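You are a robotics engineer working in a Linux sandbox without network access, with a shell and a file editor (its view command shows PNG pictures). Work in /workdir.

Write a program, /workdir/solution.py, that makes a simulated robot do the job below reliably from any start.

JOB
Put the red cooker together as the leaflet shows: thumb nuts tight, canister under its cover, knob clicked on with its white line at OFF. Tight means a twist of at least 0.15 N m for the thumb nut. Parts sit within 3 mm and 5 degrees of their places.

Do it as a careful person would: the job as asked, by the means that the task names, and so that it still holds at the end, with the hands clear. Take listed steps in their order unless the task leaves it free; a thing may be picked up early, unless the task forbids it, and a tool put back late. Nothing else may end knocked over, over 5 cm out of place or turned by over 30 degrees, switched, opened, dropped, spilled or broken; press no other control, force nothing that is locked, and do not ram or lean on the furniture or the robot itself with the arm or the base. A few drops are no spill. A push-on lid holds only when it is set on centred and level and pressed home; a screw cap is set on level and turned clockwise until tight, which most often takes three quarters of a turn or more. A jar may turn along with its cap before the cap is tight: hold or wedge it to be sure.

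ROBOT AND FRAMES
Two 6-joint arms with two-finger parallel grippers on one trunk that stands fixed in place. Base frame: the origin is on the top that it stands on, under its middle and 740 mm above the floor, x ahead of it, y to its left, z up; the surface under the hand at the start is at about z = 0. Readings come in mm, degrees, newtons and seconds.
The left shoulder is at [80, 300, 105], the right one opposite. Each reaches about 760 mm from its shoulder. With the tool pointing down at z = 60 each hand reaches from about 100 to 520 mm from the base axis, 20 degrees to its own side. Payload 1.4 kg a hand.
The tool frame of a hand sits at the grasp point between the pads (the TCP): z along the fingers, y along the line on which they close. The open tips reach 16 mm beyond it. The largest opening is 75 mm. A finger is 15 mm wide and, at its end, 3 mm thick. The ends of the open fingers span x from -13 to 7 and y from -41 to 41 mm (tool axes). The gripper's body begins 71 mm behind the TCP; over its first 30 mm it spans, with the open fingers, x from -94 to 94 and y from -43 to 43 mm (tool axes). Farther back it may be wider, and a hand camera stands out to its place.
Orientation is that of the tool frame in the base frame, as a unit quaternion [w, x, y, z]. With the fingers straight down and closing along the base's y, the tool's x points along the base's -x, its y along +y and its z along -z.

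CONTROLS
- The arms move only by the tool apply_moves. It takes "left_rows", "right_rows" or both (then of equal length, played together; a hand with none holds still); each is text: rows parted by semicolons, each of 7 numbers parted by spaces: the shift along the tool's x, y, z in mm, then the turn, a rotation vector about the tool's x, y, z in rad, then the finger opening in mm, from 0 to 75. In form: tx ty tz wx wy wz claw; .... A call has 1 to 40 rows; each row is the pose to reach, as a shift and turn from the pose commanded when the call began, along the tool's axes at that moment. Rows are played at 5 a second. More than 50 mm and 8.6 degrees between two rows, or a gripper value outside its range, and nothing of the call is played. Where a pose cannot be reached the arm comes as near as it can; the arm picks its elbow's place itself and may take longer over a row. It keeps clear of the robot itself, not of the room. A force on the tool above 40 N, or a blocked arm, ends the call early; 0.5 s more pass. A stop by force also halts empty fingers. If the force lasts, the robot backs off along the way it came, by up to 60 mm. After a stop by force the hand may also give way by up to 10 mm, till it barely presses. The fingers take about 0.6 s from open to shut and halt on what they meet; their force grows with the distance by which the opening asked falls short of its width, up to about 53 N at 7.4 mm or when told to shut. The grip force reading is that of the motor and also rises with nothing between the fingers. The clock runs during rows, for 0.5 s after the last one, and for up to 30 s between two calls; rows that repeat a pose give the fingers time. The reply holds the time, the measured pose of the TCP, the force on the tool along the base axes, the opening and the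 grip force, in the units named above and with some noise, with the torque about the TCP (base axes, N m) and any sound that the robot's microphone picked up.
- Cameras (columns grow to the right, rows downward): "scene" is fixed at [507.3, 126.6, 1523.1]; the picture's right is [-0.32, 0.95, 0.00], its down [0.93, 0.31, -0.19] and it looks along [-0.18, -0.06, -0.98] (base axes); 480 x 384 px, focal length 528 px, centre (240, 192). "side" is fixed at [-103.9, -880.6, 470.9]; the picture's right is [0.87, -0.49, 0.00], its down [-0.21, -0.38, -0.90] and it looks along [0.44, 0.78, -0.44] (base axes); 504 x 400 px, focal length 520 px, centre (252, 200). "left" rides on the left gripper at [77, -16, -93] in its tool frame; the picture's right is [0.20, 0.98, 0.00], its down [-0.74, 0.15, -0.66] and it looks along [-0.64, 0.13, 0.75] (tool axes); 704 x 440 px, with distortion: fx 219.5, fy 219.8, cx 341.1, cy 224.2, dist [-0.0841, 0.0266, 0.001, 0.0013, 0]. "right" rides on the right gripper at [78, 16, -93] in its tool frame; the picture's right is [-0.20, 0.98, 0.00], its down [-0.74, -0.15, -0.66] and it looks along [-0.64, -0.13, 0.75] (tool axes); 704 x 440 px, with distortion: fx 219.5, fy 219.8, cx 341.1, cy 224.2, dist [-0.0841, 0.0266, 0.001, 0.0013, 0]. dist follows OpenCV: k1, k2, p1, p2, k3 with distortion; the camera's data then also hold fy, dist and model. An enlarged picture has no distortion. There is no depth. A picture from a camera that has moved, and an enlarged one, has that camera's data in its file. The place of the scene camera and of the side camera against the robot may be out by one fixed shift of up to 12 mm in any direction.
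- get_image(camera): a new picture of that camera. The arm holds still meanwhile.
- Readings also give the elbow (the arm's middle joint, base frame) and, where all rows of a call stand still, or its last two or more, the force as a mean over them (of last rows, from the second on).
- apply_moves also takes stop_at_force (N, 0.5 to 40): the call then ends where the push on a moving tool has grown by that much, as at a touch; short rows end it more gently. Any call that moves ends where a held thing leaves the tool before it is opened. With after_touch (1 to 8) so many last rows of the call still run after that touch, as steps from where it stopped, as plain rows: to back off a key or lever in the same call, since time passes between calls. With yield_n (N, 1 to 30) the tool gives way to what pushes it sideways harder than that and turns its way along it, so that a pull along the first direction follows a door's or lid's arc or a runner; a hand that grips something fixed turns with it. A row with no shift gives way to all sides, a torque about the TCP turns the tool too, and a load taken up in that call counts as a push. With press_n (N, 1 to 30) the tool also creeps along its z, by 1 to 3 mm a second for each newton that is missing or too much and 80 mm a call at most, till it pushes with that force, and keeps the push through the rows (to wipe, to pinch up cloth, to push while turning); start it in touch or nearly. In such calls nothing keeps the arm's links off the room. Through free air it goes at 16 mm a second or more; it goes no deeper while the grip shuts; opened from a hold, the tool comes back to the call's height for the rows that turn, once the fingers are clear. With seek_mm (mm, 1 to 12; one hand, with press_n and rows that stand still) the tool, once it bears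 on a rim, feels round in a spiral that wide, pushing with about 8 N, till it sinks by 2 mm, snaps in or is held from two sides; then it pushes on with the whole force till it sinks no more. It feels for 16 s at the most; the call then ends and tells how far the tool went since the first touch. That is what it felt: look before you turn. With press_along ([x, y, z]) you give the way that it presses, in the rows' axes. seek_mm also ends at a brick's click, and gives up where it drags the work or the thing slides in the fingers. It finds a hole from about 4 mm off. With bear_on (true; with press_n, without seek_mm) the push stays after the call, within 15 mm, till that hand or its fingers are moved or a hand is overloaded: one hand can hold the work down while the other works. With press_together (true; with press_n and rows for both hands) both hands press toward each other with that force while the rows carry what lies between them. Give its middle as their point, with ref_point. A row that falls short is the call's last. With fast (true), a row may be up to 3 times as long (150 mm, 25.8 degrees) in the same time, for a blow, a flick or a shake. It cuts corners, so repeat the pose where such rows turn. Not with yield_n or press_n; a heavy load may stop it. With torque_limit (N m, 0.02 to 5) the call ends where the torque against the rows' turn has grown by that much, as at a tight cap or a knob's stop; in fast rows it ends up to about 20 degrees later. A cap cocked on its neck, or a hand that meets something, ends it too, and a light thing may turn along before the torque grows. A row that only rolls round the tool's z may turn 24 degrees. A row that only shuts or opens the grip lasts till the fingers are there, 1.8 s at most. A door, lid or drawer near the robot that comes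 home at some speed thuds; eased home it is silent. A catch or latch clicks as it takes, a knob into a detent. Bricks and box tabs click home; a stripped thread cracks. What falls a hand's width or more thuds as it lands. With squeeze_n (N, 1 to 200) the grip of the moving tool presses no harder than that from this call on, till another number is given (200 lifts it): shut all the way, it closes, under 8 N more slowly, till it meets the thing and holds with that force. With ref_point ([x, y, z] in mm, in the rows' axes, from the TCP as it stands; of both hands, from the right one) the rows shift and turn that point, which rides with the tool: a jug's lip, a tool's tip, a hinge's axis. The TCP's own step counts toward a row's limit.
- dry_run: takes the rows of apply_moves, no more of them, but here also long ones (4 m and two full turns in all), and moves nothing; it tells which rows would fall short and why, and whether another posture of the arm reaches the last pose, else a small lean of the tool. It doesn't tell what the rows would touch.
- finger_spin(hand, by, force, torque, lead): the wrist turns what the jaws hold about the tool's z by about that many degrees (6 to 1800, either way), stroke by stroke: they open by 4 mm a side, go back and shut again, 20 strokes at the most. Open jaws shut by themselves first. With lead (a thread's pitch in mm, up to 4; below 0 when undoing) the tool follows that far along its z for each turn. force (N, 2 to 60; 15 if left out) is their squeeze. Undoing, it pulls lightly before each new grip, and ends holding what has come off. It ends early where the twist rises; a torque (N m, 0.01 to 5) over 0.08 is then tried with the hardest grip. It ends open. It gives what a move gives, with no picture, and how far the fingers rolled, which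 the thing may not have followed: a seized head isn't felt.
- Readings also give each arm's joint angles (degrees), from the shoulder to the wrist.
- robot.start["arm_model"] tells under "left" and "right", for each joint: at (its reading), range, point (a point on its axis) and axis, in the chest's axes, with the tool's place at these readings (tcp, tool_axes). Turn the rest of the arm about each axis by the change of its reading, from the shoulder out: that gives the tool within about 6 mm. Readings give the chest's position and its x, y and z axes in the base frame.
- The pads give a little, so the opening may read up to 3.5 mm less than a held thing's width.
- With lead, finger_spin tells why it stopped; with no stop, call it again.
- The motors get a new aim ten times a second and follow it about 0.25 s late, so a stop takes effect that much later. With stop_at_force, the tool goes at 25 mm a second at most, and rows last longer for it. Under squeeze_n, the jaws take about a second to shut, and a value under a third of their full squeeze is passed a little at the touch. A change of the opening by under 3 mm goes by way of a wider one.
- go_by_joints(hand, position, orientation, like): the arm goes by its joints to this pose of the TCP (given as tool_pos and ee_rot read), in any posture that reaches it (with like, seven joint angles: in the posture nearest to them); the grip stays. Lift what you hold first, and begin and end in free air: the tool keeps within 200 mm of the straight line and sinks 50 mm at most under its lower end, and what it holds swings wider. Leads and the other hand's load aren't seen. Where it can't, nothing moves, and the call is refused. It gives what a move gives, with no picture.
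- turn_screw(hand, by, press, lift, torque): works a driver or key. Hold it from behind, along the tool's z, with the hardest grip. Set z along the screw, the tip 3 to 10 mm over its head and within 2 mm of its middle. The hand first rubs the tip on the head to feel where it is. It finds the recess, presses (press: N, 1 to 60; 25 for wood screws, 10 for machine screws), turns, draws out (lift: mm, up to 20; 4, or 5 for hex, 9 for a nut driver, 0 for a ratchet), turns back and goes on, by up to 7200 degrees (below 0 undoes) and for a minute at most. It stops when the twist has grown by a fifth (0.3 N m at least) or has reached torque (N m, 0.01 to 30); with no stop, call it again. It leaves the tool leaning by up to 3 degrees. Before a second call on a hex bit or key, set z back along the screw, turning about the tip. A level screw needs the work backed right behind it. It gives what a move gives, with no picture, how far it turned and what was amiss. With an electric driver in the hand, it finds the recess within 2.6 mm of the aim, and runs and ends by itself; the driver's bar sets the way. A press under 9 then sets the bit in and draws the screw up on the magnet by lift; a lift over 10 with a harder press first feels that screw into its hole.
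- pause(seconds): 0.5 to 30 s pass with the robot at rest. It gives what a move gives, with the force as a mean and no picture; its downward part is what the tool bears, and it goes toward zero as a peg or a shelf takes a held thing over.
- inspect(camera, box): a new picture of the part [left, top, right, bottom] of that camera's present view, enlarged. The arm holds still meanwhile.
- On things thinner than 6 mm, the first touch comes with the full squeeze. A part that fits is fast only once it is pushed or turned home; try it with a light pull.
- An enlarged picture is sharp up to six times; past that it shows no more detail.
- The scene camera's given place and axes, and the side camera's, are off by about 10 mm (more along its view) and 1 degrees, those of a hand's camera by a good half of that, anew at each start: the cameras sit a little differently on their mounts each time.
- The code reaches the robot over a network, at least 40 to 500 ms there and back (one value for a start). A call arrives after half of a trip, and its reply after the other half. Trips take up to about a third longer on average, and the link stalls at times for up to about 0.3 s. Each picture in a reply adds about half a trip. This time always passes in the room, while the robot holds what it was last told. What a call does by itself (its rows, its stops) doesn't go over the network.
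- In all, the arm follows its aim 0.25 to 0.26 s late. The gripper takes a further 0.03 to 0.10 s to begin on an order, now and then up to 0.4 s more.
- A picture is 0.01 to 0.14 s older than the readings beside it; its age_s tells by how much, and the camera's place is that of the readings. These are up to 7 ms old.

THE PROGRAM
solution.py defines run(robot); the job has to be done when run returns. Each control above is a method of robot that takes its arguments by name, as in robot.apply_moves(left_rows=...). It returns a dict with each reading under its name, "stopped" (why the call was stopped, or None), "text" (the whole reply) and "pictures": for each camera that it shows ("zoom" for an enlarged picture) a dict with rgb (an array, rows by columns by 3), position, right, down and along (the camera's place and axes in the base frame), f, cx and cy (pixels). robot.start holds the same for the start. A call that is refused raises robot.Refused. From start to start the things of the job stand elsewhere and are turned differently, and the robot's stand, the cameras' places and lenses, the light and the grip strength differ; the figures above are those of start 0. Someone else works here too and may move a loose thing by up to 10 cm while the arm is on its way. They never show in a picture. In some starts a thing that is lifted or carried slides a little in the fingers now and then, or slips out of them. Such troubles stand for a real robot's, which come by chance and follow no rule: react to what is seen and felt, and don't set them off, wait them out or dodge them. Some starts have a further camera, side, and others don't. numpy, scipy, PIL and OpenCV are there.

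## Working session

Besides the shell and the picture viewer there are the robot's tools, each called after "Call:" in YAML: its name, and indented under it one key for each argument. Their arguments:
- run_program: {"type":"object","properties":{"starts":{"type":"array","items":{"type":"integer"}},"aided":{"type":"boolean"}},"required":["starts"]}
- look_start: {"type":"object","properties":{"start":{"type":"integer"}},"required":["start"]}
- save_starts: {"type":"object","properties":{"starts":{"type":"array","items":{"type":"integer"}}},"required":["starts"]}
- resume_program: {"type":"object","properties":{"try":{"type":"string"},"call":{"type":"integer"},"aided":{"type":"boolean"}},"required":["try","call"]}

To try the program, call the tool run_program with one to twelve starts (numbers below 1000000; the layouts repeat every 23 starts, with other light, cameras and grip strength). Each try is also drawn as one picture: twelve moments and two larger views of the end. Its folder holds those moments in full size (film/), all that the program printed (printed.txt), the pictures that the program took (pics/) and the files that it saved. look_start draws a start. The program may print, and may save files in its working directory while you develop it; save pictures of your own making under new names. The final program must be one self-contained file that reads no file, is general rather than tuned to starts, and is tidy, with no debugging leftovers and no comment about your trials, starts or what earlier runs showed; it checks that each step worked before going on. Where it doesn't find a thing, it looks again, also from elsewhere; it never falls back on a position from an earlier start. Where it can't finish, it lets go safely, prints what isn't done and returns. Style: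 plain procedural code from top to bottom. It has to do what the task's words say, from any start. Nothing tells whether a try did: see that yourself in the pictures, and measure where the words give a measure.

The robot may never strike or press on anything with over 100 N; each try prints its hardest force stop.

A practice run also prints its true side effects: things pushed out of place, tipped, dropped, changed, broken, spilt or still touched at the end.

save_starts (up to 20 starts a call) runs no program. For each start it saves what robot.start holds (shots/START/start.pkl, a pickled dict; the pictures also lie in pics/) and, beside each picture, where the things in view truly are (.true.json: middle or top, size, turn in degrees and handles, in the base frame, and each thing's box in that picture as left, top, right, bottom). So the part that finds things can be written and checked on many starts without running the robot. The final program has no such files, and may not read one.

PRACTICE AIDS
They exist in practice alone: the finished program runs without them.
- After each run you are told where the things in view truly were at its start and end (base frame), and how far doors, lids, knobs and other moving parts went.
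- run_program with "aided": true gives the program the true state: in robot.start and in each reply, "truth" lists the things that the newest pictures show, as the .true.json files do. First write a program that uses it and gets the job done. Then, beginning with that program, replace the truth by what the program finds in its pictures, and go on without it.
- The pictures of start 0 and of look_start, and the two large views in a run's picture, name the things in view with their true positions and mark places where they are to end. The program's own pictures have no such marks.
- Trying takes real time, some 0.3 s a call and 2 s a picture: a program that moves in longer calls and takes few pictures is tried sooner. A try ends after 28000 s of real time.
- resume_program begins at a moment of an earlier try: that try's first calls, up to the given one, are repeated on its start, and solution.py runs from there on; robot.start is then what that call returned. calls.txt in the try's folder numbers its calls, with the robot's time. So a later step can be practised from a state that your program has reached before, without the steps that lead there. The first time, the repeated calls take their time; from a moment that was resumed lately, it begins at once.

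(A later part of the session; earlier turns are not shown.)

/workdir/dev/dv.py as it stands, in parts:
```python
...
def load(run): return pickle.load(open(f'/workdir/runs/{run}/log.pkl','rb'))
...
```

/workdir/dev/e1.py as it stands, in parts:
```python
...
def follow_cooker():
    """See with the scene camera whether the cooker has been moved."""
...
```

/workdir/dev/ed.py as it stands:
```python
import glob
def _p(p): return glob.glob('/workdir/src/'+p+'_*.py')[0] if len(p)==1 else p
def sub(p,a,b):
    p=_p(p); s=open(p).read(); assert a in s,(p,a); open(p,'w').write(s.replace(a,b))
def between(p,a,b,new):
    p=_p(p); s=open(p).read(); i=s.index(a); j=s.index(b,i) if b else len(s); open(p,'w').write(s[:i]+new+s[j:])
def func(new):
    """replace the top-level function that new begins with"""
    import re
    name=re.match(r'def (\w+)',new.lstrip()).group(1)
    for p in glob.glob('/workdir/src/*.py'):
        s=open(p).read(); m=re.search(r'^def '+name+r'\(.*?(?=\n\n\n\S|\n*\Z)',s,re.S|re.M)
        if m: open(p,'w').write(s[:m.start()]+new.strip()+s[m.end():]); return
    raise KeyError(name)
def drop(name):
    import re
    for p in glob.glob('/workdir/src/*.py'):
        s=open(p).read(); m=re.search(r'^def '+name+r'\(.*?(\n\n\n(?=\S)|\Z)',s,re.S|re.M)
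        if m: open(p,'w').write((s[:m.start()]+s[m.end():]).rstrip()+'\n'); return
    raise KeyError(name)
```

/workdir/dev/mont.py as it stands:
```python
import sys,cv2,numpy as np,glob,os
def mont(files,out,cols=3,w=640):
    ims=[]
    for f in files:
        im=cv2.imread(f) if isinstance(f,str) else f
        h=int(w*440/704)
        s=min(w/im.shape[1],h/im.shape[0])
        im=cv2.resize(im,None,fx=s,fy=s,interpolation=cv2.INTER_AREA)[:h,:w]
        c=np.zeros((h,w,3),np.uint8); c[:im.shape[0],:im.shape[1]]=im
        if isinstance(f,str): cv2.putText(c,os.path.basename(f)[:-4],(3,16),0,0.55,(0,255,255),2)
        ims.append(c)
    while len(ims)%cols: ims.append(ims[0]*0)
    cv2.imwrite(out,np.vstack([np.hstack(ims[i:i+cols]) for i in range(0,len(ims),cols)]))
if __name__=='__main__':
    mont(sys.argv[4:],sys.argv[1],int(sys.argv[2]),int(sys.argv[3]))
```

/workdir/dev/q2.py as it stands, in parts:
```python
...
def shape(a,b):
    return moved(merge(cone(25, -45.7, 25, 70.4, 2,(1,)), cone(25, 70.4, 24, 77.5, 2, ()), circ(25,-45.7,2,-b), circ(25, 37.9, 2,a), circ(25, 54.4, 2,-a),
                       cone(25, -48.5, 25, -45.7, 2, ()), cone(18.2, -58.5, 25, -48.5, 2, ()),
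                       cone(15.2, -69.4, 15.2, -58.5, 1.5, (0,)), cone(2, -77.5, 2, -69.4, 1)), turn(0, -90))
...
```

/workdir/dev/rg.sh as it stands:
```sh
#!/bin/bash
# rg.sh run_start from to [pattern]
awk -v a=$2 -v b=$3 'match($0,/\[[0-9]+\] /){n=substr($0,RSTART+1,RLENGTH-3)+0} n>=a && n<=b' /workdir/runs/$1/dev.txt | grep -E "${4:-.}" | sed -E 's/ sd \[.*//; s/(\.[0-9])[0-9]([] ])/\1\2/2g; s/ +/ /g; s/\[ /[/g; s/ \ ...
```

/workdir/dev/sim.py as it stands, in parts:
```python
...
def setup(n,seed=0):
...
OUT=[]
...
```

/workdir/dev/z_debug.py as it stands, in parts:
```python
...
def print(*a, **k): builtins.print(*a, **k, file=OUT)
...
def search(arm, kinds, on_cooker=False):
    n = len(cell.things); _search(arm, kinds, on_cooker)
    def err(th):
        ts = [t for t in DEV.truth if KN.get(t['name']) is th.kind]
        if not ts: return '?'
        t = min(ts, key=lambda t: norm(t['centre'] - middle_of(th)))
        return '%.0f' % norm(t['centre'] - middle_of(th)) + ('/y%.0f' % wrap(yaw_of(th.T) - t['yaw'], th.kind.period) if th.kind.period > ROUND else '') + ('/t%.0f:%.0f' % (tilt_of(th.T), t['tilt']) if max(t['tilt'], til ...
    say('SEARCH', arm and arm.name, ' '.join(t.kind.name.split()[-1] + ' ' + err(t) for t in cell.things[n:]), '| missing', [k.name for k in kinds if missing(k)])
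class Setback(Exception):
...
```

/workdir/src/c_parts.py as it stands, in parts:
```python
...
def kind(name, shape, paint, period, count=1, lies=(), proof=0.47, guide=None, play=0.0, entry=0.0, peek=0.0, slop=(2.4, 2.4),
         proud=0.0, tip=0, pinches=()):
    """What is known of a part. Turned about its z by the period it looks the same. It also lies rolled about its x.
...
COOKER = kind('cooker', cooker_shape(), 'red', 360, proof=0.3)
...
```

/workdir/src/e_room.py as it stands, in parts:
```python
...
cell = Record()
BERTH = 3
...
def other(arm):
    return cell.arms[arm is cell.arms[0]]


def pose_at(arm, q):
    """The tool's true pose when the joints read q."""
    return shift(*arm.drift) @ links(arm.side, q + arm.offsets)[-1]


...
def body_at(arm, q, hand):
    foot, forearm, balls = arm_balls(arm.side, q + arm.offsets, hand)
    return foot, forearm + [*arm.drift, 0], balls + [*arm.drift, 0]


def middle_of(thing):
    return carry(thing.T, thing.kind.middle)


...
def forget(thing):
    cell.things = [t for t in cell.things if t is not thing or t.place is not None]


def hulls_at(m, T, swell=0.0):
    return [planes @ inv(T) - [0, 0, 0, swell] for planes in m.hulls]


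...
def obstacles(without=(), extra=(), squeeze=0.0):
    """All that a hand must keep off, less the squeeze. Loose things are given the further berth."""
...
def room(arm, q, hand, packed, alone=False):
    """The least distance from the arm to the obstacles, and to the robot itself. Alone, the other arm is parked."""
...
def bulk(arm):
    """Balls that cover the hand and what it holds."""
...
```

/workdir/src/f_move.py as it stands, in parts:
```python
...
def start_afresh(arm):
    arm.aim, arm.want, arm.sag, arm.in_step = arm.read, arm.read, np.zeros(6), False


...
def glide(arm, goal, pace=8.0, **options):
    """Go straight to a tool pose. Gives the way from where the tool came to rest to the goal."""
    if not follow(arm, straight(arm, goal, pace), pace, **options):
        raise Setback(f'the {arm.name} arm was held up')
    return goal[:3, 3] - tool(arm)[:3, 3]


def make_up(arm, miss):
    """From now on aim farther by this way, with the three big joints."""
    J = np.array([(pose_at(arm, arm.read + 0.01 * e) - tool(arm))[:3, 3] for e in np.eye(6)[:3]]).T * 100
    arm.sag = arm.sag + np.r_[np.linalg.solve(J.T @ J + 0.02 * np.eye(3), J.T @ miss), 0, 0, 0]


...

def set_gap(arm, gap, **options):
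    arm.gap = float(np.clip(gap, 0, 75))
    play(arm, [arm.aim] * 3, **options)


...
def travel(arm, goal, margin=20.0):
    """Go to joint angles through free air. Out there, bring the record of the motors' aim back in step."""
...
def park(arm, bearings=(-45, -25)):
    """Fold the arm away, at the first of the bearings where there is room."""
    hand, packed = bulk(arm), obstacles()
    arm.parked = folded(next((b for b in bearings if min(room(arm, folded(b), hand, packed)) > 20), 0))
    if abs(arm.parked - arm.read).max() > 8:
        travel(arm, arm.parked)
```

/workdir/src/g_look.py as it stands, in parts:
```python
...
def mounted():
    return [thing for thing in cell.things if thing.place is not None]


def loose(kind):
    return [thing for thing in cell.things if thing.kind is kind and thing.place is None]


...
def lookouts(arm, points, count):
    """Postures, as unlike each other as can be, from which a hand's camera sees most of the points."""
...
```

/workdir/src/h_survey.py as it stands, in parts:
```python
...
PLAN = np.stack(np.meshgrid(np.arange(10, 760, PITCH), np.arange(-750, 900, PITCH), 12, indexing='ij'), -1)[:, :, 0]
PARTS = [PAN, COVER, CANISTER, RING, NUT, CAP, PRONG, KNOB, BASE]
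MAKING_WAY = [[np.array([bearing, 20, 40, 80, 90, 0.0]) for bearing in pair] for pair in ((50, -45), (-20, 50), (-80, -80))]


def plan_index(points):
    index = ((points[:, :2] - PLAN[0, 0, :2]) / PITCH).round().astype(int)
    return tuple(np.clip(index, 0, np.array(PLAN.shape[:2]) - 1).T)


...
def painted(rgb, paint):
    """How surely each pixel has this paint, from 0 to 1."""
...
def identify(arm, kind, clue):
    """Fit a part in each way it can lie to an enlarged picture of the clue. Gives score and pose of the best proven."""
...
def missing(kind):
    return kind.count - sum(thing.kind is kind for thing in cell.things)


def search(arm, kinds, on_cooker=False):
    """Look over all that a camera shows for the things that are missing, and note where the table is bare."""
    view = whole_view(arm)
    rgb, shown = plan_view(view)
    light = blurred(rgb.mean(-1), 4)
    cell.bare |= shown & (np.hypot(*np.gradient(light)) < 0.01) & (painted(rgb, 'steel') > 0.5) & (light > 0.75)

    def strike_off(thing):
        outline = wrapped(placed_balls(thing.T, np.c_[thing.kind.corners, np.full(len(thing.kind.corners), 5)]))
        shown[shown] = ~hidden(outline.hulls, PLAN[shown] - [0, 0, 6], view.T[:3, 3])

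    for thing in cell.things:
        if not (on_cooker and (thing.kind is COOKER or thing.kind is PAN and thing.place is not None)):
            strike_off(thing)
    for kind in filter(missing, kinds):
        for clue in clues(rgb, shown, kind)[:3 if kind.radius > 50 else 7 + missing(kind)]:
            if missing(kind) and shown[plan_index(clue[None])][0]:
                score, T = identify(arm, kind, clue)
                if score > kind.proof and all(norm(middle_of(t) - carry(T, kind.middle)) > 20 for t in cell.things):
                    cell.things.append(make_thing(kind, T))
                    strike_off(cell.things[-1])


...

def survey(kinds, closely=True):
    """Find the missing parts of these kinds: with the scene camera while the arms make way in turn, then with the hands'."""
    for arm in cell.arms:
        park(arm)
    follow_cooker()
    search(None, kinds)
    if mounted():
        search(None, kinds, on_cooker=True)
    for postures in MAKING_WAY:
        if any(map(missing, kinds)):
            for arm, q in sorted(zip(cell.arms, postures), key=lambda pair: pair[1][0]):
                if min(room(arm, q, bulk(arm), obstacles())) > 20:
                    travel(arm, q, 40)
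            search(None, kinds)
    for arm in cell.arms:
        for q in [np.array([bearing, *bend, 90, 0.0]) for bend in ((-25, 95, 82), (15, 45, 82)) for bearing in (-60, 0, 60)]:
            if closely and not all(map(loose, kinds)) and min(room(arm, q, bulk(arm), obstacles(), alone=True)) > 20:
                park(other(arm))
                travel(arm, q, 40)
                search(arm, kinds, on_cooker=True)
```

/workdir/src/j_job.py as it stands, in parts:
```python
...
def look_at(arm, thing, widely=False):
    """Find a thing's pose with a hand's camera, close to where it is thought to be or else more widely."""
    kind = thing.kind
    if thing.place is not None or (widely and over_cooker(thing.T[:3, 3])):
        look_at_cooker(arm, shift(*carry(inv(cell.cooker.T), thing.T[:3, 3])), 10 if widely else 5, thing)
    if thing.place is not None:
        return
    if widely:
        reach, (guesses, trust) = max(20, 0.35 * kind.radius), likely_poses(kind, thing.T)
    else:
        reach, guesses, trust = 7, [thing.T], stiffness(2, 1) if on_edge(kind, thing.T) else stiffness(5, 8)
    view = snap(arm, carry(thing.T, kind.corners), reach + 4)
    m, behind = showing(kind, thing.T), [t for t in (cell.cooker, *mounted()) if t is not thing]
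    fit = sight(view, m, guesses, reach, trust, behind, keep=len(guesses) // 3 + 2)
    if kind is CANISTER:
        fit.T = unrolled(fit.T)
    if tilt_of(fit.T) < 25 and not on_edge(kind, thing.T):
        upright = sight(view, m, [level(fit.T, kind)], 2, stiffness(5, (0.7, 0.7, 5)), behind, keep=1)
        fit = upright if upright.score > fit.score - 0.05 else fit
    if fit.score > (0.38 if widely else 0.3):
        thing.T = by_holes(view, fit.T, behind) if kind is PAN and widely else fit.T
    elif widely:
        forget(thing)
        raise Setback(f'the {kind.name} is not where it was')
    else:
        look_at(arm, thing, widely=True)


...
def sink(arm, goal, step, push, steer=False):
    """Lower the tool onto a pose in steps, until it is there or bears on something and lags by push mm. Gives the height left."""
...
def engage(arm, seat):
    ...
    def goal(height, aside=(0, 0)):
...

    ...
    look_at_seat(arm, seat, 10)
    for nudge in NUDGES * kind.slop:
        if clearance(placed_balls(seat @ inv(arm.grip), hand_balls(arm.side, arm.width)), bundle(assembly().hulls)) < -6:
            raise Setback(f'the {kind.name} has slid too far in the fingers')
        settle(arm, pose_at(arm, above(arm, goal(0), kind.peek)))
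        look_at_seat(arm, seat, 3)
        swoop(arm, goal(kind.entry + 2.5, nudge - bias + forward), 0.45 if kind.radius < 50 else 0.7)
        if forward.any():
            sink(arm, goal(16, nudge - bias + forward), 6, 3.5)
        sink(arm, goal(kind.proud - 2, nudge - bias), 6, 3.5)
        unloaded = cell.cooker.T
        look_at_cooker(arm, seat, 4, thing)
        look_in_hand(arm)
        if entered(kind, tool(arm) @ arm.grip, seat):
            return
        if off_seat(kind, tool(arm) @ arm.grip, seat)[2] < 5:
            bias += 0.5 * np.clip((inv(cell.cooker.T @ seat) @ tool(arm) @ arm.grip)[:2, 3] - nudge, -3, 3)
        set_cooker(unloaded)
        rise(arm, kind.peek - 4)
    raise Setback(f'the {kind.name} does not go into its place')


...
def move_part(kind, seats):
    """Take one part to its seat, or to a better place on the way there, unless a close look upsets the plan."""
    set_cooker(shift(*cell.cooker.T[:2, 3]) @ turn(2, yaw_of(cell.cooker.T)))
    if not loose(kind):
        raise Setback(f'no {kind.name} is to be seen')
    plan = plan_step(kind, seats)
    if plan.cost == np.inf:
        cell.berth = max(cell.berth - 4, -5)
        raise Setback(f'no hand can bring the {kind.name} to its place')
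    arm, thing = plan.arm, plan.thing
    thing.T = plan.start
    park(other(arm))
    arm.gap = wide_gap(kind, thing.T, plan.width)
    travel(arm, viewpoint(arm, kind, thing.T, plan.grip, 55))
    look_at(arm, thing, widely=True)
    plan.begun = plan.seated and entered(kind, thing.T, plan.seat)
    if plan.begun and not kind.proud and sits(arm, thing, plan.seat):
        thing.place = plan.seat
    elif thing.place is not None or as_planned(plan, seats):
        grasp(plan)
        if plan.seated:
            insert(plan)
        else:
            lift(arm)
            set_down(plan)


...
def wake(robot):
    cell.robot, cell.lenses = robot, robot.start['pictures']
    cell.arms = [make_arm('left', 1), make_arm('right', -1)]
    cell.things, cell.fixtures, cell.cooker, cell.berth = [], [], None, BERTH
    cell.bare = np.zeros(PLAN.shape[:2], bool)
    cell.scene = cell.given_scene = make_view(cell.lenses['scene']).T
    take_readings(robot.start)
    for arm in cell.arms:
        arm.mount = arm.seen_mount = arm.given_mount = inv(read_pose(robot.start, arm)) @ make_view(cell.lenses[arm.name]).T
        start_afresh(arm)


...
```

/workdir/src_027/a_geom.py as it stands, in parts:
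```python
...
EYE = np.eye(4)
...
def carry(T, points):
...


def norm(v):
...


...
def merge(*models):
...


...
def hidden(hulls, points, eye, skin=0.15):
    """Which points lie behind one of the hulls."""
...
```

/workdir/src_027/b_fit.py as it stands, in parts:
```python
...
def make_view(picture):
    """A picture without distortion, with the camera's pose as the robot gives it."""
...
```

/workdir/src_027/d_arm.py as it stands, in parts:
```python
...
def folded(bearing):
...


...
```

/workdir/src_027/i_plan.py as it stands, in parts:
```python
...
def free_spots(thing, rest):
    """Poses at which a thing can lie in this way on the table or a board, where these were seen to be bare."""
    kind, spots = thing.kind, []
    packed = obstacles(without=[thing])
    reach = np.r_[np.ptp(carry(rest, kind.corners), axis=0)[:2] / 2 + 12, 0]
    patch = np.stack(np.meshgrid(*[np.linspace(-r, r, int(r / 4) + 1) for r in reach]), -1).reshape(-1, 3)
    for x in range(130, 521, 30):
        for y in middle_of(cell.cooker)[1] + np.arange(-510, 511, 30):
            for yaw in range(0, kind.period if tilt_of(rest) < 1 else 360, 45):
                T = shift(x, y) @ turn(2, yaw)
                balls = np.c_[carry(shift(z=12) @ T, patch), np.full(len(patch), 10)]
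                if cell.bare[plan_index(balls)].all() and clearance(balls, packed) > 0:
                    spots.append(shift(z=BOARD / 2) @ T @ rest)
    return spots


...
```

```bash
cd /workdir; cat src/d_arm.py; grep -n "^def " src/a_geom.py src/b_fit.py; sed -n '/^def hidden/,/^def /p' src/a_geom.py src/b_fit.py; cat dev/sim.py
```

```text
# ---------------------------------------------------------------- the arms' kinematics and bulk

LOWEST = np.array([-148.0, -88, 14, -88, 2, -118])
HIGHEST = np.array([148.0, 118, 175, 88, 178, 118])
READY = np.array([0.0, 25, 73, 82, 90, 0])  # about here the tool's position reads truest


def links(side, q):
    """The frames of the shoulder, the elbow, the forearm's end, the wrist and the tool. Side is 1 (left) or -1."""
    shoulder = shift(60, 300 * side, 105) @ turn(2, -side * q[0]) @ shift(20) @ turn(1, q[1])
    elbow = shoulder @ shift(z=264) @ turn(1, q[2])
    forearm = elbow @ shift(-60, 0, 245) @ turn(1, q[3])
    wrist = forearm @ shift(z=73.3) @ turn(0, -side * (q[4] - 90))
    return shoulder, elbow, forearm, wrist, wrist @ turn(2, -side * q[5]) @ shift(44, 0, 167)


def joints_for(side, T):
    """The joint angles for one tool pose or a stack of them. Beyond reach the elbow's angle leaves its range."""
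    x, y, z = np.moveaxis(T[..., :3, 3] - T[..., :3, :3] @ [44, 0, 167] - [60, 300 * side, 105], -1, 0)
    bearing = np.arctan2(y, x)
    cos, sin = np.cos(bearing)[..., None], np.sin(bearing)[..., None]
    out, across = cos * T[..., 0, :3] + sin * T[..., 1, :3], cos * T[..., 1, :3] - sin * T[..., 0, :3]
    pitch = np.arctan2(out[..., 2], T[..., 2, 2]) % (2 * np.pi)
    r, h = np.hypot(x, y) - 20 - 73.3 * np.sin(pitch), z - 73.3 * np.cos(pitch)
    stretch = (r * r + h * h - 264 ** 2 - 252.24 ** 2) / (2 * 264 * 252.24)
    bend = np.arccos(np.clip(stretch, -1, 1))
    lift = np.arctan2(r, h) - np.arctan2(252.24 * np.sin(bend), 264 + 252.24 * np.cos(bend))
    elbow = bend + np.arctan2(60, 245) - np.maximum(stretch - 1, 0)
    return np.degrees(np.stack([-side * bearing, lift, elbow, pitch - lift - elbow,
                                np.pi / 2 + side * np.arcsin(np.clip(across[..., 2], -1, 1)),
                                -side * np.arctan2(across[..., 0], across[..., 1])], -1))


def leeway(q):
    """How far each joint stays from the ends of its range."""
    return np.minimum(q - LOWEST, HIGHEST - q)


def folded(bearing):
    return np.array([bearing, -55, 138, 25, 90, 0.0])


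def finger_edges(gap):
    corners = [((6.1, 0, 15.4), (6.5, 0, -12)), ((6.1, 0, 15.4), (-5.1, 0, 15.3)), ((-5.1, 0, 15.3), (-21, 0, -4.9)),
               ((6.5, 2.95, 15.4), (6.8, 7.7, -11.8)), ((6.8, 7.7, -11.8), (7.1, 19.4, -40))]
    return merge(*[line(*(np.array(pair) + [0, gap / 2, 0]) * [1, s, 1], 0.8) for pair in corners for s in (1, -1)])


def finger_hulls(gap):
    """The fingers and the gripper's body, a little oversize, as things that hide others."""
    tip = np.array([[x, y, z] for z, back, thick in ((17, -7, 4), (-13, -29, 9)) for x in (back, 8) for y in (-1, thick)])
    root = np.array([[x, y, z] for z, back, thick in ((-11, -27, 9), (-60, -90, 31)) for x in (back, 8) for y in (-1, thick)])
    return merge(*[hull((piece + [0, gap / 2, 0]) * [1, s, 1]) for piece in (tip, root) for s in (1, -1)],
                 solid(rect(-110, 12, -gap / 2 - 34, gap / 2 + 34), -100, -55))


def beads(a, b, count):
    """Balls (x, y, z, radius) in a row."""
    return np.linspace(a, b, count)


# The robot keeps its hands, taken as wide open, out of these balls round the arms' feet.
GUARDED = np.concatenate([beads([60, y - 74, 27, 50], [60, y + 74, 27, 50], 5) for y in (300, -300)])


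def hand_balls(side, gap):
    finger = np.r_[beads([4.3, 1.6, 13.5, 2.5], [2, 4, -12, 5], 6), beads([0, 6, -23, 7], [-4, 12, -50, 13], 3),
                   beads([-3.6, 1.6, 13.5, 2.5], [-32, 6, -28, 7], 9), beads([-44, 9, -38, 10], [-95, 11, -56, 13], 5),
                   beads([-5, 13, -63, 15], [-65, 13, -63, 15], 3)]
    finger[:, 1] += gap / 2
    body = [[x, y, -82, 24] for x in (-15, -44, -73) for y in (-22, 22)]
    return np.r_[finger, finger * [1, -1, 1, 1], body, beads([-44, 0, -110, 38], [-44, 0, -190, 38], 3),
                 beads([10, -5 * side, -116, 16], [82, -16 * side, -99, 25], 3)]


def placed_balls(T, balls):
    return np.c_[carry(T, balls[:, :3]), balls[:, 3]]


def arm_balls(side, q, hand):
    """Balls that cover the foot and the upper arm, the forearm, and the hand."""
    shoulder, elbow, forearm, _, tool = links(side, q)
    return (np.r_[beads([60, 300 * side, 20, 42], [60, 300 * side, 60, 42], 2),
                  placed_balls(shoulder, np.r_[[[4, 0, 0, 62]], beads([0, 0, 40, 37], [0, 0, 264, 37], 7)])],
            np.r_[placed_balls(elbow, beads([-50, 0, 0, 45], [-60, 0, 245, 40], 6)),
                  placed_balls(forearm, np.array([[-68.0, 0, 66, 48]]))],
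            placed_balls(tool, hand))


def wrapped(balls):
    """A convex hull round some balls."""
    out = unit(np.delete(np.indices((3, 3, 3)).reshape(3, -1).T - 1.0, 13, 0))
    return model(hulls=[np.c_[out, -(out @ balls[:, :3].T + balls[:, 3]).max(1)]])


def bundle(hulls):
    """Convex hulls packed for clearance."""
    return np.concatenate(hulls), np.cumsum([0] + [len(h) for h in hulls[:-1]])


def clearance(balls, packed):
    planes, firsts = packed
    return (np.maximum.reduceat(planes[:, :3] @ balls[:, :3].T + planes[:, 3:], firsts) - balls[:, 3]).min()


def separation(a, b):
    return (norm(a[:, None, :3] - b[:, :3]) - a[:, 3:] - b[:, 3]).min()
src/a_geom.py:25:def shift(x=0.0, y=0.0, z=0.0):
src/a_geom.py:31:def turn(axis, degrees):
src/a_geom.py:40:def from_twist(v):
src/a_geom.py:47:def to_twist(T):
src/a_geom.py:51:def inv(T):
src/a_geom.py:58:def carry(T, points):
src/a_geom.py:62:def norm(v):
src/a_geom.py:66:def unit(v):
src/a_geom.py:70:def wrap(degrees, period=360.0):
src/a_geom.py:74:def yaw_of(T):
src/a_geom.py:78:def tilt_of(T):
src/a_geom.py:82:def angle_of(T):
src/a_geom.py:86:def swing(a, b):
src/a_geom.py:97:def model(points=(), ways=(), steps=0.0, lit=0.0, cones=(), hulls=()):
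src/a_geom.py:104:def merge(*models):
src/a_geom.py:109:def moved(m, T):
src/a_geom.py:115:def portion(m, keep):
src/a_geom.py:121:def line(a, b, step, lit=0):
src/a_geom.py:128:def loop(outline, z, step, lit=0):
src/a_geom.py:132:def solid(outline, z0, z1):
src/a_geom.py:140:def cage(outline, z0, z1, step):
src/a_geom.py:144:def prism(outline, z0, z1, step):
src/a_geom.py:148:def rect(x0, x1, y0, y1):
src/a_geom.py:152:def walls(x0, x1, y0, y1, thick, z0, z1, step):
src/a_geom.py:160:def circle(r, z, step, lit=0):
src/a_geom.py:166:def cone(r0, z0, r1, z1, step, rims=(0, 1)):
src/a_geom.py:174:def hull(points):
src/a_geom.py:178:def rounded(x0, x1, y0, y1, z0, z1, r, step):
src/a_geom.py:188:def edges_from(m, eye):
src/a_geom.py:201:def hidden(hulls, points, eye, skin=0.15):
src/b_fit.py:5:def make_view(picture):
src/b_fit.py:14:def project(view, points):
src/b_fit.py:19:def slopes(view, blur):
src/b_fit.py:31:def edge_strength(view, blur, pixels, normals, lit):
src/b_fit.py:41:def visible_edges(view, m, T, blockers=()):
src/b_fit.py:55:def edge_peaks(view, edges, reach, blur):
src/b_fit.py:68:def match(view, m, T, blockers=(), reach=1.5):
src/b_fit.py:77:def slide(view, m, T, reach, blockers=(), count=1):
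src/b_fit.py:94:def stiffness(mm, degrees):
src/b_fit.py:99:def refine(view, m, T, reaches=(12, 6, 3), blockers=(), prior=None, trust=None):
def hidden(hulls, points, eye, skin=0.15):
    """Which points lie behind one of the hulls."""
    out = np.zeros(len(points), bool)
    for planes in hulls:
        a = planes[:, :3] @ points.T + planes[:, 3:] + skin
        b = (planes[:, :3] @ eye + planes[:, 3] + skin)[:, None]
        t = a / (a - b + 1e-12)
        out |= np.where(a > b, t, 0).max(0, initial=0) < np.where(a <= b, t, 1).min(0, initial=1)
    return out


# ---------------------------------------------------------------- pictures and model fitting

def make_view(picture):
"""offline kinematic sim: python3 sim.py seed layouts..."""
from dv import *
import dv,time,json,traceback
KN = {'red cooker': COOKER, 'drip pan': PAN, 'thumb nut': NUT, 'burner base': BASE, 'flame ring': RING, 'burner cap': CAP, 'pot prong': PRONG, 'control knob': KNOB, 'blue gas canister': CANISTER, 'canister cover': COVER}
def truths(s):
    out=[]
    for f in sorted(glob.glob(f'../shots/{s}/pics/*.true.json')):
        d=json.load(open(f))
        for t in (d if isinstance(d,list) else d['things']):
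            if not any(t['name']==o['name'] and t['centre']==o['centre'] for o in out): out.append(t)
    return out
def tpose(t):
    k = KN[t['name']]; x, y, z = t['centre']
    if k is COOKER: return shift(x, y) @ turn(2, t['yaw']) @ shift(-46.3)
    return shift(x, y, z) @ turn(2, t['yaw']) @ turn(0,t['tilt'] if t['tilt']>60 else 0) @ shift(*-k.middle)
class Fake:
    Refused=KeyError
    def __init__(s,n): s.start=pickle.load(open(f'../shots/{n}/start.pkl','rb')); s.n=0
def setup(n,seed=0):
    wake(Fake(n)); R=np.random.default_rng(seed*100+n); ts=truths(n)
    cell.things=[make_thing(KN[t['name']],tpose(t)) for t in ts if t['name'] in KN]; cell.cooker=[t for t in cell.things if t.kind is COOKER][0]
    cell.middle=middle_of(cell.cooker)[1]; cell.foot=np.clip(carry(cell.cooker.T, COOKER.corners)[:, 0].max() + 15, 500, 530)
    cell.bare[:]=(abs(PLAN[...,1]-cell.middle)<570)
    for t in ts:
        if 'board' in t['name']:
            d=(abs(PLAN[...,:2]-t['centre'][:2])-[170,130]).max(-1); cell.bare&=abs(d)>10
    cell.fixtures = [hulls_at(solid(rect(-8, 32, -7, 7), -8, 16), t.T)[0] for t in loose(PRONG)]+[hulls_at(solid(rect(-28, 28, -55, 55), -37, -12), t.T)[0] for t in loose(CANISTER)]
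    cell.reply=dict(cell.reply)
    for a in cell.arms:
        if seed: a.offsets=R.normal(0,1,6)*[.6,.6,.6,2,2,2]; a.drift=R.normal(0,3,3)+(links(a.side, READY)[-1] - links(a.side, READY + a.offsets)[-1])[:3, 3]
        a.read=folded(-30); start_afresh(a); a.in_step=True
    return ts
def play(arm,aims,pace=30,**o):
    arm.aim=arm.read=np.array(aims[-1]); cell.reply[arm.name+'_finger_gap']=max(arm.gap,arm.width if arm.gap==0 else 0); return True
def screw(arm,seat,grip):
    f,l=stroke_range(arm,arm.held,seat,grip); OUT.append('s%d'%(f-l)); arm.held.T=cell.cooker.T@seat; arm.held=None; set_gap(arm,40)
_sink=sink
def sink(arm,goal,step,push,steer=False):
    if arm.held and sys._getframe(1).f_code.co_name=='set_down': goal=shift(z=12)@goal
    if sys._getframe(1).f_code.co_name=='engage': goal=shift(z=2)@goal
    return _sink(arm,goal,step,push,steer)
_sd=set_down
def set_down(plan,s=1): _sd(plan); plan.thing.T=plan.end
_ps=plan_step
def plan_step(kind,seats):
    p=_ps(kind,seats)
    if p.cost<1e9: OUT.append('%s%s:%s%.0f/%d'%('' if p.seated else '~',kind.name.split()[-1][:4],p.arm.name[0].upper(),p.cost,np.degrees(np.arcsin(-p.grip[2, 0])).round()))
    return p
class Setback(Exception):
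    def __init__(s,t): OUT.append('<<%s @%s>>'%(t,'/'.join(f.name for f in traceback.extract_stack()[-4:-1]))); super().__init__(t)
def survey(*a,**k):
    for a in cell.arms: park(a)
nop=lambda *a,**k:None
OUT=[]
vars(dv).update(play=play,screw=screw,sink=sink,set_down=set_down,plan_step=plan_step,Setback=Setback,survey=survey,print=nop,ask=nop,look_at=nop,look_in_hand=nop,look_at_cooker=nop,look_at_seat=nop,sits=lambda *a:True,click_on=lambda arm,*a:let_go(arm))
if __name__=='__main__':
    only=os.environ.get('ONLY')
    for n in sys.argv[2:]:
        setup(int(n),int(sys.argv[1])); OUT.clear(); t0=time.time()
        for kind,seats in STEPS:
            if missing(kind): OUT.append('(no %s)'%kind.name); continue
            if only and kind.name.split()[-1] not in only or not do_step(kind,seats):
                if not only or kind.name.split()[-1] in only: OUT.append('FAILED')
                for th,s in zip(loose(kind),[s for s in seats if not holder_of(kind,s)]): th.place=s; set_cooker(cell.cooker.T)
                for a in cell.arms: a.held=None
        o=[x for i,x in enumerate(OUT) if not x.startswith('<<') or x not in OUT[:i]]
        print(n,'%.0fs'%(time.time()-t0),' '.join(o)[:700],flush=True)
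```

```bash
cd /workdir/dev; cp -r ../src ../src_029; cat > p40.py <<'E'
from sim import *
import dv
def in_shade(arm, q, points, swell=15):
    limbs = merge(*map(wrapped, body_at(arm, q, arm.open_hand)))
    return hidden(hulls_at(limbs, EYE, swell), points, cell.scene[:3, 3])
def high_postures(arm,R):
    hand, packed = bulk(arm), obstacles()
    return [q for q in R.uniform([-85,-30,20,40,90,0],[80,50,100,82,90,0], (120, 6)) if pose_at(arm, q)[2, 3] > 150 and min(room(arm, q, hand, packed)) > 25]
runs=sorted(glob.glob('../runs/02[79]_start*'))
for run in runs:
    n=int(run.split('start')[1].split('_')[0]); L=pickle.load(open(run+'/log.pkl','rb'))
    setup(n%23); cell.scene=make_view(dict(L[0][3]['pictures']['scene'],rgb=np.zeros((384,480,3),np.uint8))).T
    th=[t for t in cell.things if t.kind is not COOKER]
    def scr(): return np.array([np.any([in_shade(a,a.read,carry(t.T,t.kind.shape.points[::5]),0) for a in cell.arms],0).mean() for t in th])
    P=PLAN[::6,::6].reshape(-1,3); P=P[(P[:,0]>60)&(abs(P[:,1]-cell.middle)<600)]
    def reset():
        for a in cell.arms: a.read=folded(-45); start_afresh(a); a.in_step=True
    def left(u): return u[np.any([in_shade(a,a.read,u) for a in cell.arms],0)]
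    reset(); S=[scr()]; u=left(P); U=[len(u)]
    for ps in MAKING_WAY:
        for a,q in zip(cell.arms,ps): a.read=q
        S.append(scr()); u=left(u); U.append(len(u))
    old=(np.minimum.accumulate(S)>0.25).sum(1)
    reset(); S=[scr()]; u=left(P); V=[len(u)]; R=np.random.default_rng(0); OUT.clear(); t0=time.time(); qs=[]
    for k in range(3):
        for a in cell.arms:
            c=high_postures(a,R); q=min(c,key=lambda q:in_shade(a,q,u).sum()); qs.append(q[:3].round().astype(int).tolist())
            try: travel(a,q,40)
            except Exception as e: pass
        S.append(scr()); u=left(u); V.append(len(u))
    try:
        for a in cell.arms: park(a)
    except Exception: pass
    print(n,cell.scene[:3,3].round(),'old',old,U,'new',(np.minimum.accumulate(S)>0.25).sum(1),V,'%.0fs'%(time.time()-t0),OUT,qs[:2],flush=True)
E
python3 p40.py
```

```text
53 [-178.  123. 1169.] old [2 1 1 1] [387, 165, 154, 120] new [2 1 1 1] [387, 120, 93, 93] 2s [] [[68, 47, 21], [-84, 11, 50]]
55 [  86. -181. 1146.] old [2 1 0 0] [382, 363, 174, 123] new [2 0 0 0] [382, 179, 101, 90] 2s [] [[68, 47, 21], [-46, -30, 23]]
72 [ 471.  222. 1170.] old [0 0 0 0] [289, 121, 93, 78] new [0 0 0 0] [289, 75, 62, 59] 3s [] [[70, 1, 33], [66, -18, 41]]
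73 [ -91.   72. 1184.] old [2 0 0 0] [416, 193, 187, 149] new [2 0 0 0] [416, 136, 108, 88] 3s [] [[68, 47, 21], [-84, 11, 50]]
75 [ 461. -920. 1204.] old [1 1 0 0] [286, 280, 191, 107] new [1 0 0 0] [286, 102, 92, 88] 3s [] [[71, -14, 61], [-84, 11, 50]]
79 [ -68.  187. 1500.] old [2 0 0 0] [394, 198, 154, 121] new [2 0 0 0] [394, 150, 100, 91] 2s [] [[68, 47, 21], [-84, 11, 50]]
80 [  -1.   51. 1110.] old [1 0 0 0] [427, 185, 181, 138] new [1 0 0 0] [427, 124, 96, 79] 2s [] [[68, 47, 21], [-84, 11, 50]]
82 [ -30.  134. 1198.] old [2 1 1 0] [374, 168, 164, 131] new [2 0 0 0] [374, 121, 101, 88] 3s [] [[68, 47, 21], [-84, 11, 50]]
84 [ -22.  353. 1124.] old [2 0 0 0] [412, 190, 174, 136] new [2 0 0 0] [412, 168, 139, 134] 1s [] [[38, 38, 31], [-84, 11, 50]]
85 [ 620.   81. 1150.] old [0 0 0 0] [247, 92, 60, 55] new [0 0 0 0] [247, 62, 55, 51] 2s [] [[73, 0, 64], [43, -14, 44]]
87 [-192.  133. 1491.] old [0 0 0 0] [305, 125, 117, 97] new [0 0 0 0] [305, 96, 77, 77] 2s [] [[68, 47, 21], [-72, 1, 33]]
89 [ 428.  560. 1516.] old [1 0 0 0] [211, 97, 97, 79] new [1 0 0 0] [211, 81, 71, 67] 1s [] [[39, 5, 67], [75, -9, 73]]
100 [  33.  304. 1090.] old [2 0 0 0] [426, 198, 186, 145] new [2 0 0 0] [426, 143, 124, 122] 1s [] [[55, 41, 26], [-46, -30, 23]]
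104 [ -44.  296. 1108.] old [1 0 0 0] [489, 249, 224, 167] new [1 0 0 0] [489, 169, 135, 124] 2s [] [[68, 47, 21], [-46, -30, 23]]
108 [ 611.  190. 1505.] old [1 0 0 0] [292, 112, 67, 59] new [1 0 0 0] [292, 69, 59, 56] 1s [] [[73, 0, 64], [47, -10, 25]]
109 [ -23.  153. 1134.] old [1 0 0 0] [464, 242, 198, 149] new [1 0 0 0] [464, 169, 115, 102] 1s [] [[68, 47, 21], [6, -28, 37]]
111 [ 592.  471. 1454.] old [1 0 0 0] [193, 87, 87, 74] new [1 0 0 0] [193, 66, 62, 59] 2s [] [[-83, -1, 26], [79, 28, 47]]
55 [  86. -181. 1146.] old [2 1 0 0] [382, 363, 174, 123] new [2 0 0 0] [382, 179, 101, 90] 2s [] [[68, 47, 21], [-46, -30, 23]]
75 [ 461. -920. 1204.] old [1 1 0 0] [286, 280, 191, 107] new [1 0 0 0] [286, 102, 92, 88] 1s [] [[71, -14, 61], [-84, 11, 50]]
79 [ -68.  187. 1500.] old [2 0 0 0] [394, 198, 154, 121] new [2 0 0 0] [394, 150, 100, 91] 2s [] [[68, 47, 21], [-84, 11, 50]]
84 [ -22.  353. 1124.] old [2 0 0 0] [412, 190, 174, 136] new [2 0 0 0] [412, 168, 139, 134] 2s [] [[38, 38, 31], [-84, 11, 50]]
91 [-138.  -24. 1166.] old [4 1 1 1] [445, 220, 206, 160] new [4 0 0 0] [445, 140, 105, 93] 2s [] [[68, 47, 21], [-84, 11, 50]]
94 [  25. -151. 1170.] old [2 1 1 1] [463, 336, 188, 137] new [2 0 0 0] [463, 184, 93, 85] 2s [] [[68, 47, 21], [-73, 43, 32]]
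97 [ 365.  -34. 1217.] old [0 0 0 0] [350, 154, 84, 74] new [0 0 0 0] [350, 78, 67, 66] 2s [] [[72, 7, 81], [66, -18, 41]]
```

```bash
cd /workdir/dev; cat > e30.py <<'E'
from ed import *
between('h',"MAKING_WAY =","\n\n\ndef plan_index","""SCOUTING = [np.array([bearing, *bend, 90, roll]) for bend, roll in
            (((-25, 95, 82), 0.0), ((15, 45, 82), 0.0), ((-5, 95, 82), 110.0), ((-5, 95, 82), -110.0))
            for bearing in (-60, 0, 60)]""")
sub('h',"< 0.01) & (painted(rgb, 'steel') > 0.5) & (light > 0.75)","< 0.02) & (painted(rgb, 'steel') > 0.5) & (light > 0.65)")
sub('h',"""            if missing(kind) and shown[plan_index(clue[None])][0]:
""","""            doubted = not arm and any(t.kind is kind and norm((middle_of(t) - clue)[:2]) < 15 for t in cell.doubted)
            if missing(kind) and shown[plan_index(clue[None])][0] and not doubted:
""")
func('''
def survey(kinds, closely=True):
    """Find the missing parts of these kinds: with the scene camera while the arms make way, then with the hands'."""
    for arm in cell.arms:
        park(arm)
    follow_cooker()
    search(None, kinds)
    if mounted():
        search(None, kinds, on_cooker=True)
    unseen = PLAN[::6, ::6].reshape(-1, 3)
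    for _ in range(3):
        if any(map(missing, kinds)):
            unseen = unseen[np.any([in_shade(arm, arm.read, unseen) for arm in cell.arms], 0)]
            for arm in cell.arms:
                make_way(arm, unseen)
            search(None, kinds)
    for postures in SCOUTING[:6], SCOUTING[6:]:
        for arm in cell.arms:
            for q in postures + cell.random.uniform(-1, 1, (6, 6)) * [15, 3, 3, 0, 5, 5]:
                if closely and not all(map(loose, kinds)) and min(room(arm, q, bulk(arm), obstacles(), alone=True)) > 20:
                    park(other(arm))
                    travel(arm, q, 40)
                    search(arm, kinds, on_cooker=True)
    cell.doubted = []
''')
sub('h',"def survey(kinds",'''def in_shade(arm, q, points):
    """Which points an arm in this posture hides from the scene camera, or nearly."""
    limbs = merge(*map(wrapped, body_at(arm, q, arm.open_hand)))
    return hidden(hulls_at(limbs, EYE, 15), points, cell.scene[:3, 3])


def make_way(arm, points):
    """Move an arm so that it hides as few of the points as may be."""
    hand, packed = bulk(arm), obstacles()
    postures = cell.random.uniform([-85, -30, 22, 40, 90, 0], [80, 50, 100, 82, 90, 0], (150, 6))
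    free = [q for q in postures if pose_at(arm, q)[2, 3] > 170 and min(room(arm, q, hand, packed)) > 25]
    if free:
        travel(arm, min(free, key=lambda q: in_shade(arm, q, points).sum()), 40)


def review(arm, thing):
    """Work out anew, with a hand's camera, how a loose thing lies. Forget it if it is not there."""
    score, T = identify(arm, thing.kind, middle_of(thing))
    thing.looks += 1
    if score > thing.kind.proof and thing.looks < 4:
        thing.T = T
    else:
        forget(thing)
        cell.doubted.append(thing)


def examine(thing):
    """Take the nearer hand's camera to a loose thing and review it."""
    arm = cell.arms[int(middle_of(thing)[1] < 0)]
    for q in cell.random.permutation(lookouts(arm, carry(thing.T, thing.kind.corners), 3))[:1]:
        park(other(arm))
        travel(arm, q, 40)
        review(arm, thing)


def survey(kinds''')
sub('j',"""    elif widely:
        forget(thing)
        raise Setback(f'the {kind.name} is not where it was')""","""    elif widely:
        review(arm, thing)
        raise Setback(f'the {kind.name} does not lie as it seemed to')""")
sub('j',"""        cell.berth = max(cell.berth - 4, -5)
""","""        cell.berth = max(cell.berth - 4, -5)
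        for thing in loose(kind):
            examine(thing)
""")
sub('j',"""    cell.things, cell.fixtures, cell.cooker, cell.berth = [], [], None, BERTH
""","""    cell.things, cell.doubted, cell.fixtures, cell.cooker = [], [], [], None
    cell.berth, cell.random = BERTH, np.random.default_rng(0)
""")
sub('i',"if cell.bare[plan_index(balls)].all() and","if cell.bare[plan_index(balls)].mean() > 0.97 + 0.02 * (cell.berth - BERTH) and")
sub('j',"""            sink(arm, goal(16, nudge - bias + forward), 6, 3.5)
""","""            sink(arm, goal(16, nudge - bias + forward), 6, 3.5)
            edge_over(arm, goal(17, nudge - bias))
""")
sub('j',"arm.grip, seat)[2] < 5:","arm.grip, seat)[2] < 7:")
sub('f',"def set_gap(",'''def edge_over(arm, goal):
    """Make a short move sideways, against the joints' friction."""
    for _ in range(3):
        miss = glide(arm, goal, 4) * [1, 1, 0]
        if norm(miss) < 0.6:
            break
        make_up(arm, 0.8 * miss)


def set_gap(''')
E
python3 e30.py; cd ..; W=170 dev/rg.sh 029_start97 836 1100 'PLAN|SETB|sink|swoop|off_seat' | head -70
```

```text
[838] off_seat [0.31 -0.9 0.1] [0.2 -0.1 -1.0 0.0 -0.1 -0.0] [([482.0, -58.0, 86.0], 7.0, 0)]
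[838] SETBACK no hand can bring the gas canister to its place
[845] PLAN gas canister right cost 17.0 from [435.63 -194.2 37.] tilt 0 to [279.9 356.2 29.] seated False lean 50 w 50 t=2681 cpu=264
[855] sink left -1.0 [0.4, 0.3, 2.7] [0.12 -0.4]
[867] sink left 25.7 [0.2, 0.0, 4.3] [0.87 1.2]
[869] PLAN gas canister left cost 3.7 from [280.9 357.61 43.1] tilt 1 to [471.3 63.0 41.] seated True lean 15 w 50 t=2728 cpu=271
[873] PLAN gas canister left cost 4.4 from [269.91 353.5 33.4] tilt 0 to [280.0 349.1 29.] seated False lean 5 w 50 t=2750 cpu=275
[883] sink left -1.1 [0.8, 0.1, 2.1] [-0.19 -0.1]
[894] sink left 14.1 [0.5, 1.2, 21.3] [-0.63 -0.1]
[896] PLAN gas canister left cost 2.4 from [279.36 349.0 31.1] tilt 0 to [471.3 63.0 41.] seated True lean 15 w 50 t=2797 cpu=279
[904] sink left -0.4 [-0.4, 0.7, 2.4] [0.18 -0.7]
[920] swoop [0.25 -0.4 1.2 -0.0 -0.0 0.3]
[922] sink left 0.0 [7.3, -3.8, 0.6] [0.29 -0.4]
[928] sink left 6.6 [6.5, -3.3, 7.1] [-0.35 -2.8]
[930] off_seat [4.38 14.8 5.8] [-0.3 -4.3 6.9 -5.7 -0.2 -0.4] [([468.0, 59.0, 47.0], 6.0, 10)]
[930] off_seat [4.38 14.8 5.8] [-0.3 -4.3 6.9 -5.7 -0.2 -0.4] [([468.0, 59.0, 47.0], 6.0, 10)]
[939] swoop [-0.5 0.17 0.7 -0.2 -0.0 -0.1]
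[941] sink left -0.8 [9.4, -5.2, 0.6] [-0.8 0.42]
[947] sink left 6.9 [6.4, -3.3, 8.9] [0.21 -2.3]
[949] off_seat [3.98 14.6 5.6] [-0.2 -3.9 7. -5.6 -0.9 -0.1] [([468.0, 59.0, 47.0], 6.0, 9)]
[949] off_seat [3.98 14.6 5.6] [-0.2 -3.9 7. -5.6 -0.9 -0.1] [([468.0, 59.0, 47.0], 6.0, 9)]
[959] swoop [-16.02 19.1 0.6 -4.4 -4.0 -0.4]
[959] SETBACK the pose is out of reach
[971] sink left 11.2 [0.7, 0.8, 10.4] [0.23 -1.0]
[979] PLAN gas canister left cost 3.6 from [279.88 345.1 32.2] tilt 1 to [471.3 62.8 41.] seated True lean 10 w 50 t=3064 cpu=312
[988] sink left -0.3 [-0.2, 0.0, 3.4] [0.64 0.0]
[1000] swoop [-0.24 0.3 -0.8 -0.0 -0.1 0.1]
[1002] sink left 0.1 [-0.3, 0.9, -0.4] [0.02 -0.3]
[1005] sink left 4.4 [5.0, -2.5, 10.1] [-0.27 -3.2]
[1007] off_seat [3.58 12.8 4.9] [-0.3 -3.5 6.1 -4.9 0.4 -0.2] [([468.0, 59.0, 47.0], 6.0, 10)]
[1007] off_seat [3.58 12.8 4.9] [-0.3 -3.5 6.1 -4.9 0.4 -0.2] [([468.0, 59.0, 47.0], 6.0, 10)]
[1013] swoop [-0.29 0.4 -1.0 -0.3 -0.1 0.3]
[1015] sink left 0.4 [5.9, -2.5, 0.1] [0.3 -0.41]
[1019] sink left 3.3 [6.3, -4.7, 8.8] [0.41 -1.9]
[1021] off_seat [2.69 12.1 4.6] [-0.9 -2.5 5.9 -4.5 -0.5 -0.6] [([467.0, 60.0, 47.0], 6.0, 9)]
[1021] off_seat [2.69 12.1 4.6] [-0.9 -2.5 5.9 -4.5 -0.5 -0.6] [([467.0, 60.0, 47.0], 6.0, 9)]
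[1031] swoop [-10.47 16.5 0.4 -4.0 -2.2 -0.3]
[1031] SETBACK the pose is out of reach
[1043] sink left 10.3 [-0.2, 3.0, 22.5] [-1.65 -0.7]
[1051] PLAN gas canister left cost 4.9 from [278.25 343.4 31.8] tilt 1 to [471.4 62.9 41.] seated True lean 15 w 50 t=3273 cpu=343
[1059] sink left 0.4 [0.2, -0.2, 1.5] [-0.25 -0.1]
[1074] swoop [0.39 0.0 0.9 0.2 0.0 0.1]
[1076] sink left -1.4 [8.7, -4.0, 0.0] [0.05 -0.2]
[1080] sink left 2.4 [6.6, -2.8, 7.4] [-0.6 -0.45]
[1082] off_seat [1.47 1.1 0.3] [-0.3 -1.4 0.8 -0.2 -0.0 -0.2] [([468.0, 62.0, 41.0], 7.0, 8)]
[1087] off_seat [1.44 1.0 0.0] [-0.0 -1.4 1.0 -0.0 0. 0.0] [([468.0, 62.0, 41.0], 7.0, 18)]
[1087] PLAN canister cover right cost 5.2 from [431.41 -298.6 6.] tilt 0 to [472.1 65.4 66.] seated True lean 35 w 55.6 t=3368 cpu=356
[1097] sink left 0.6 [-1.1, -1.2, 1.9] [-0.23 0.3]
```

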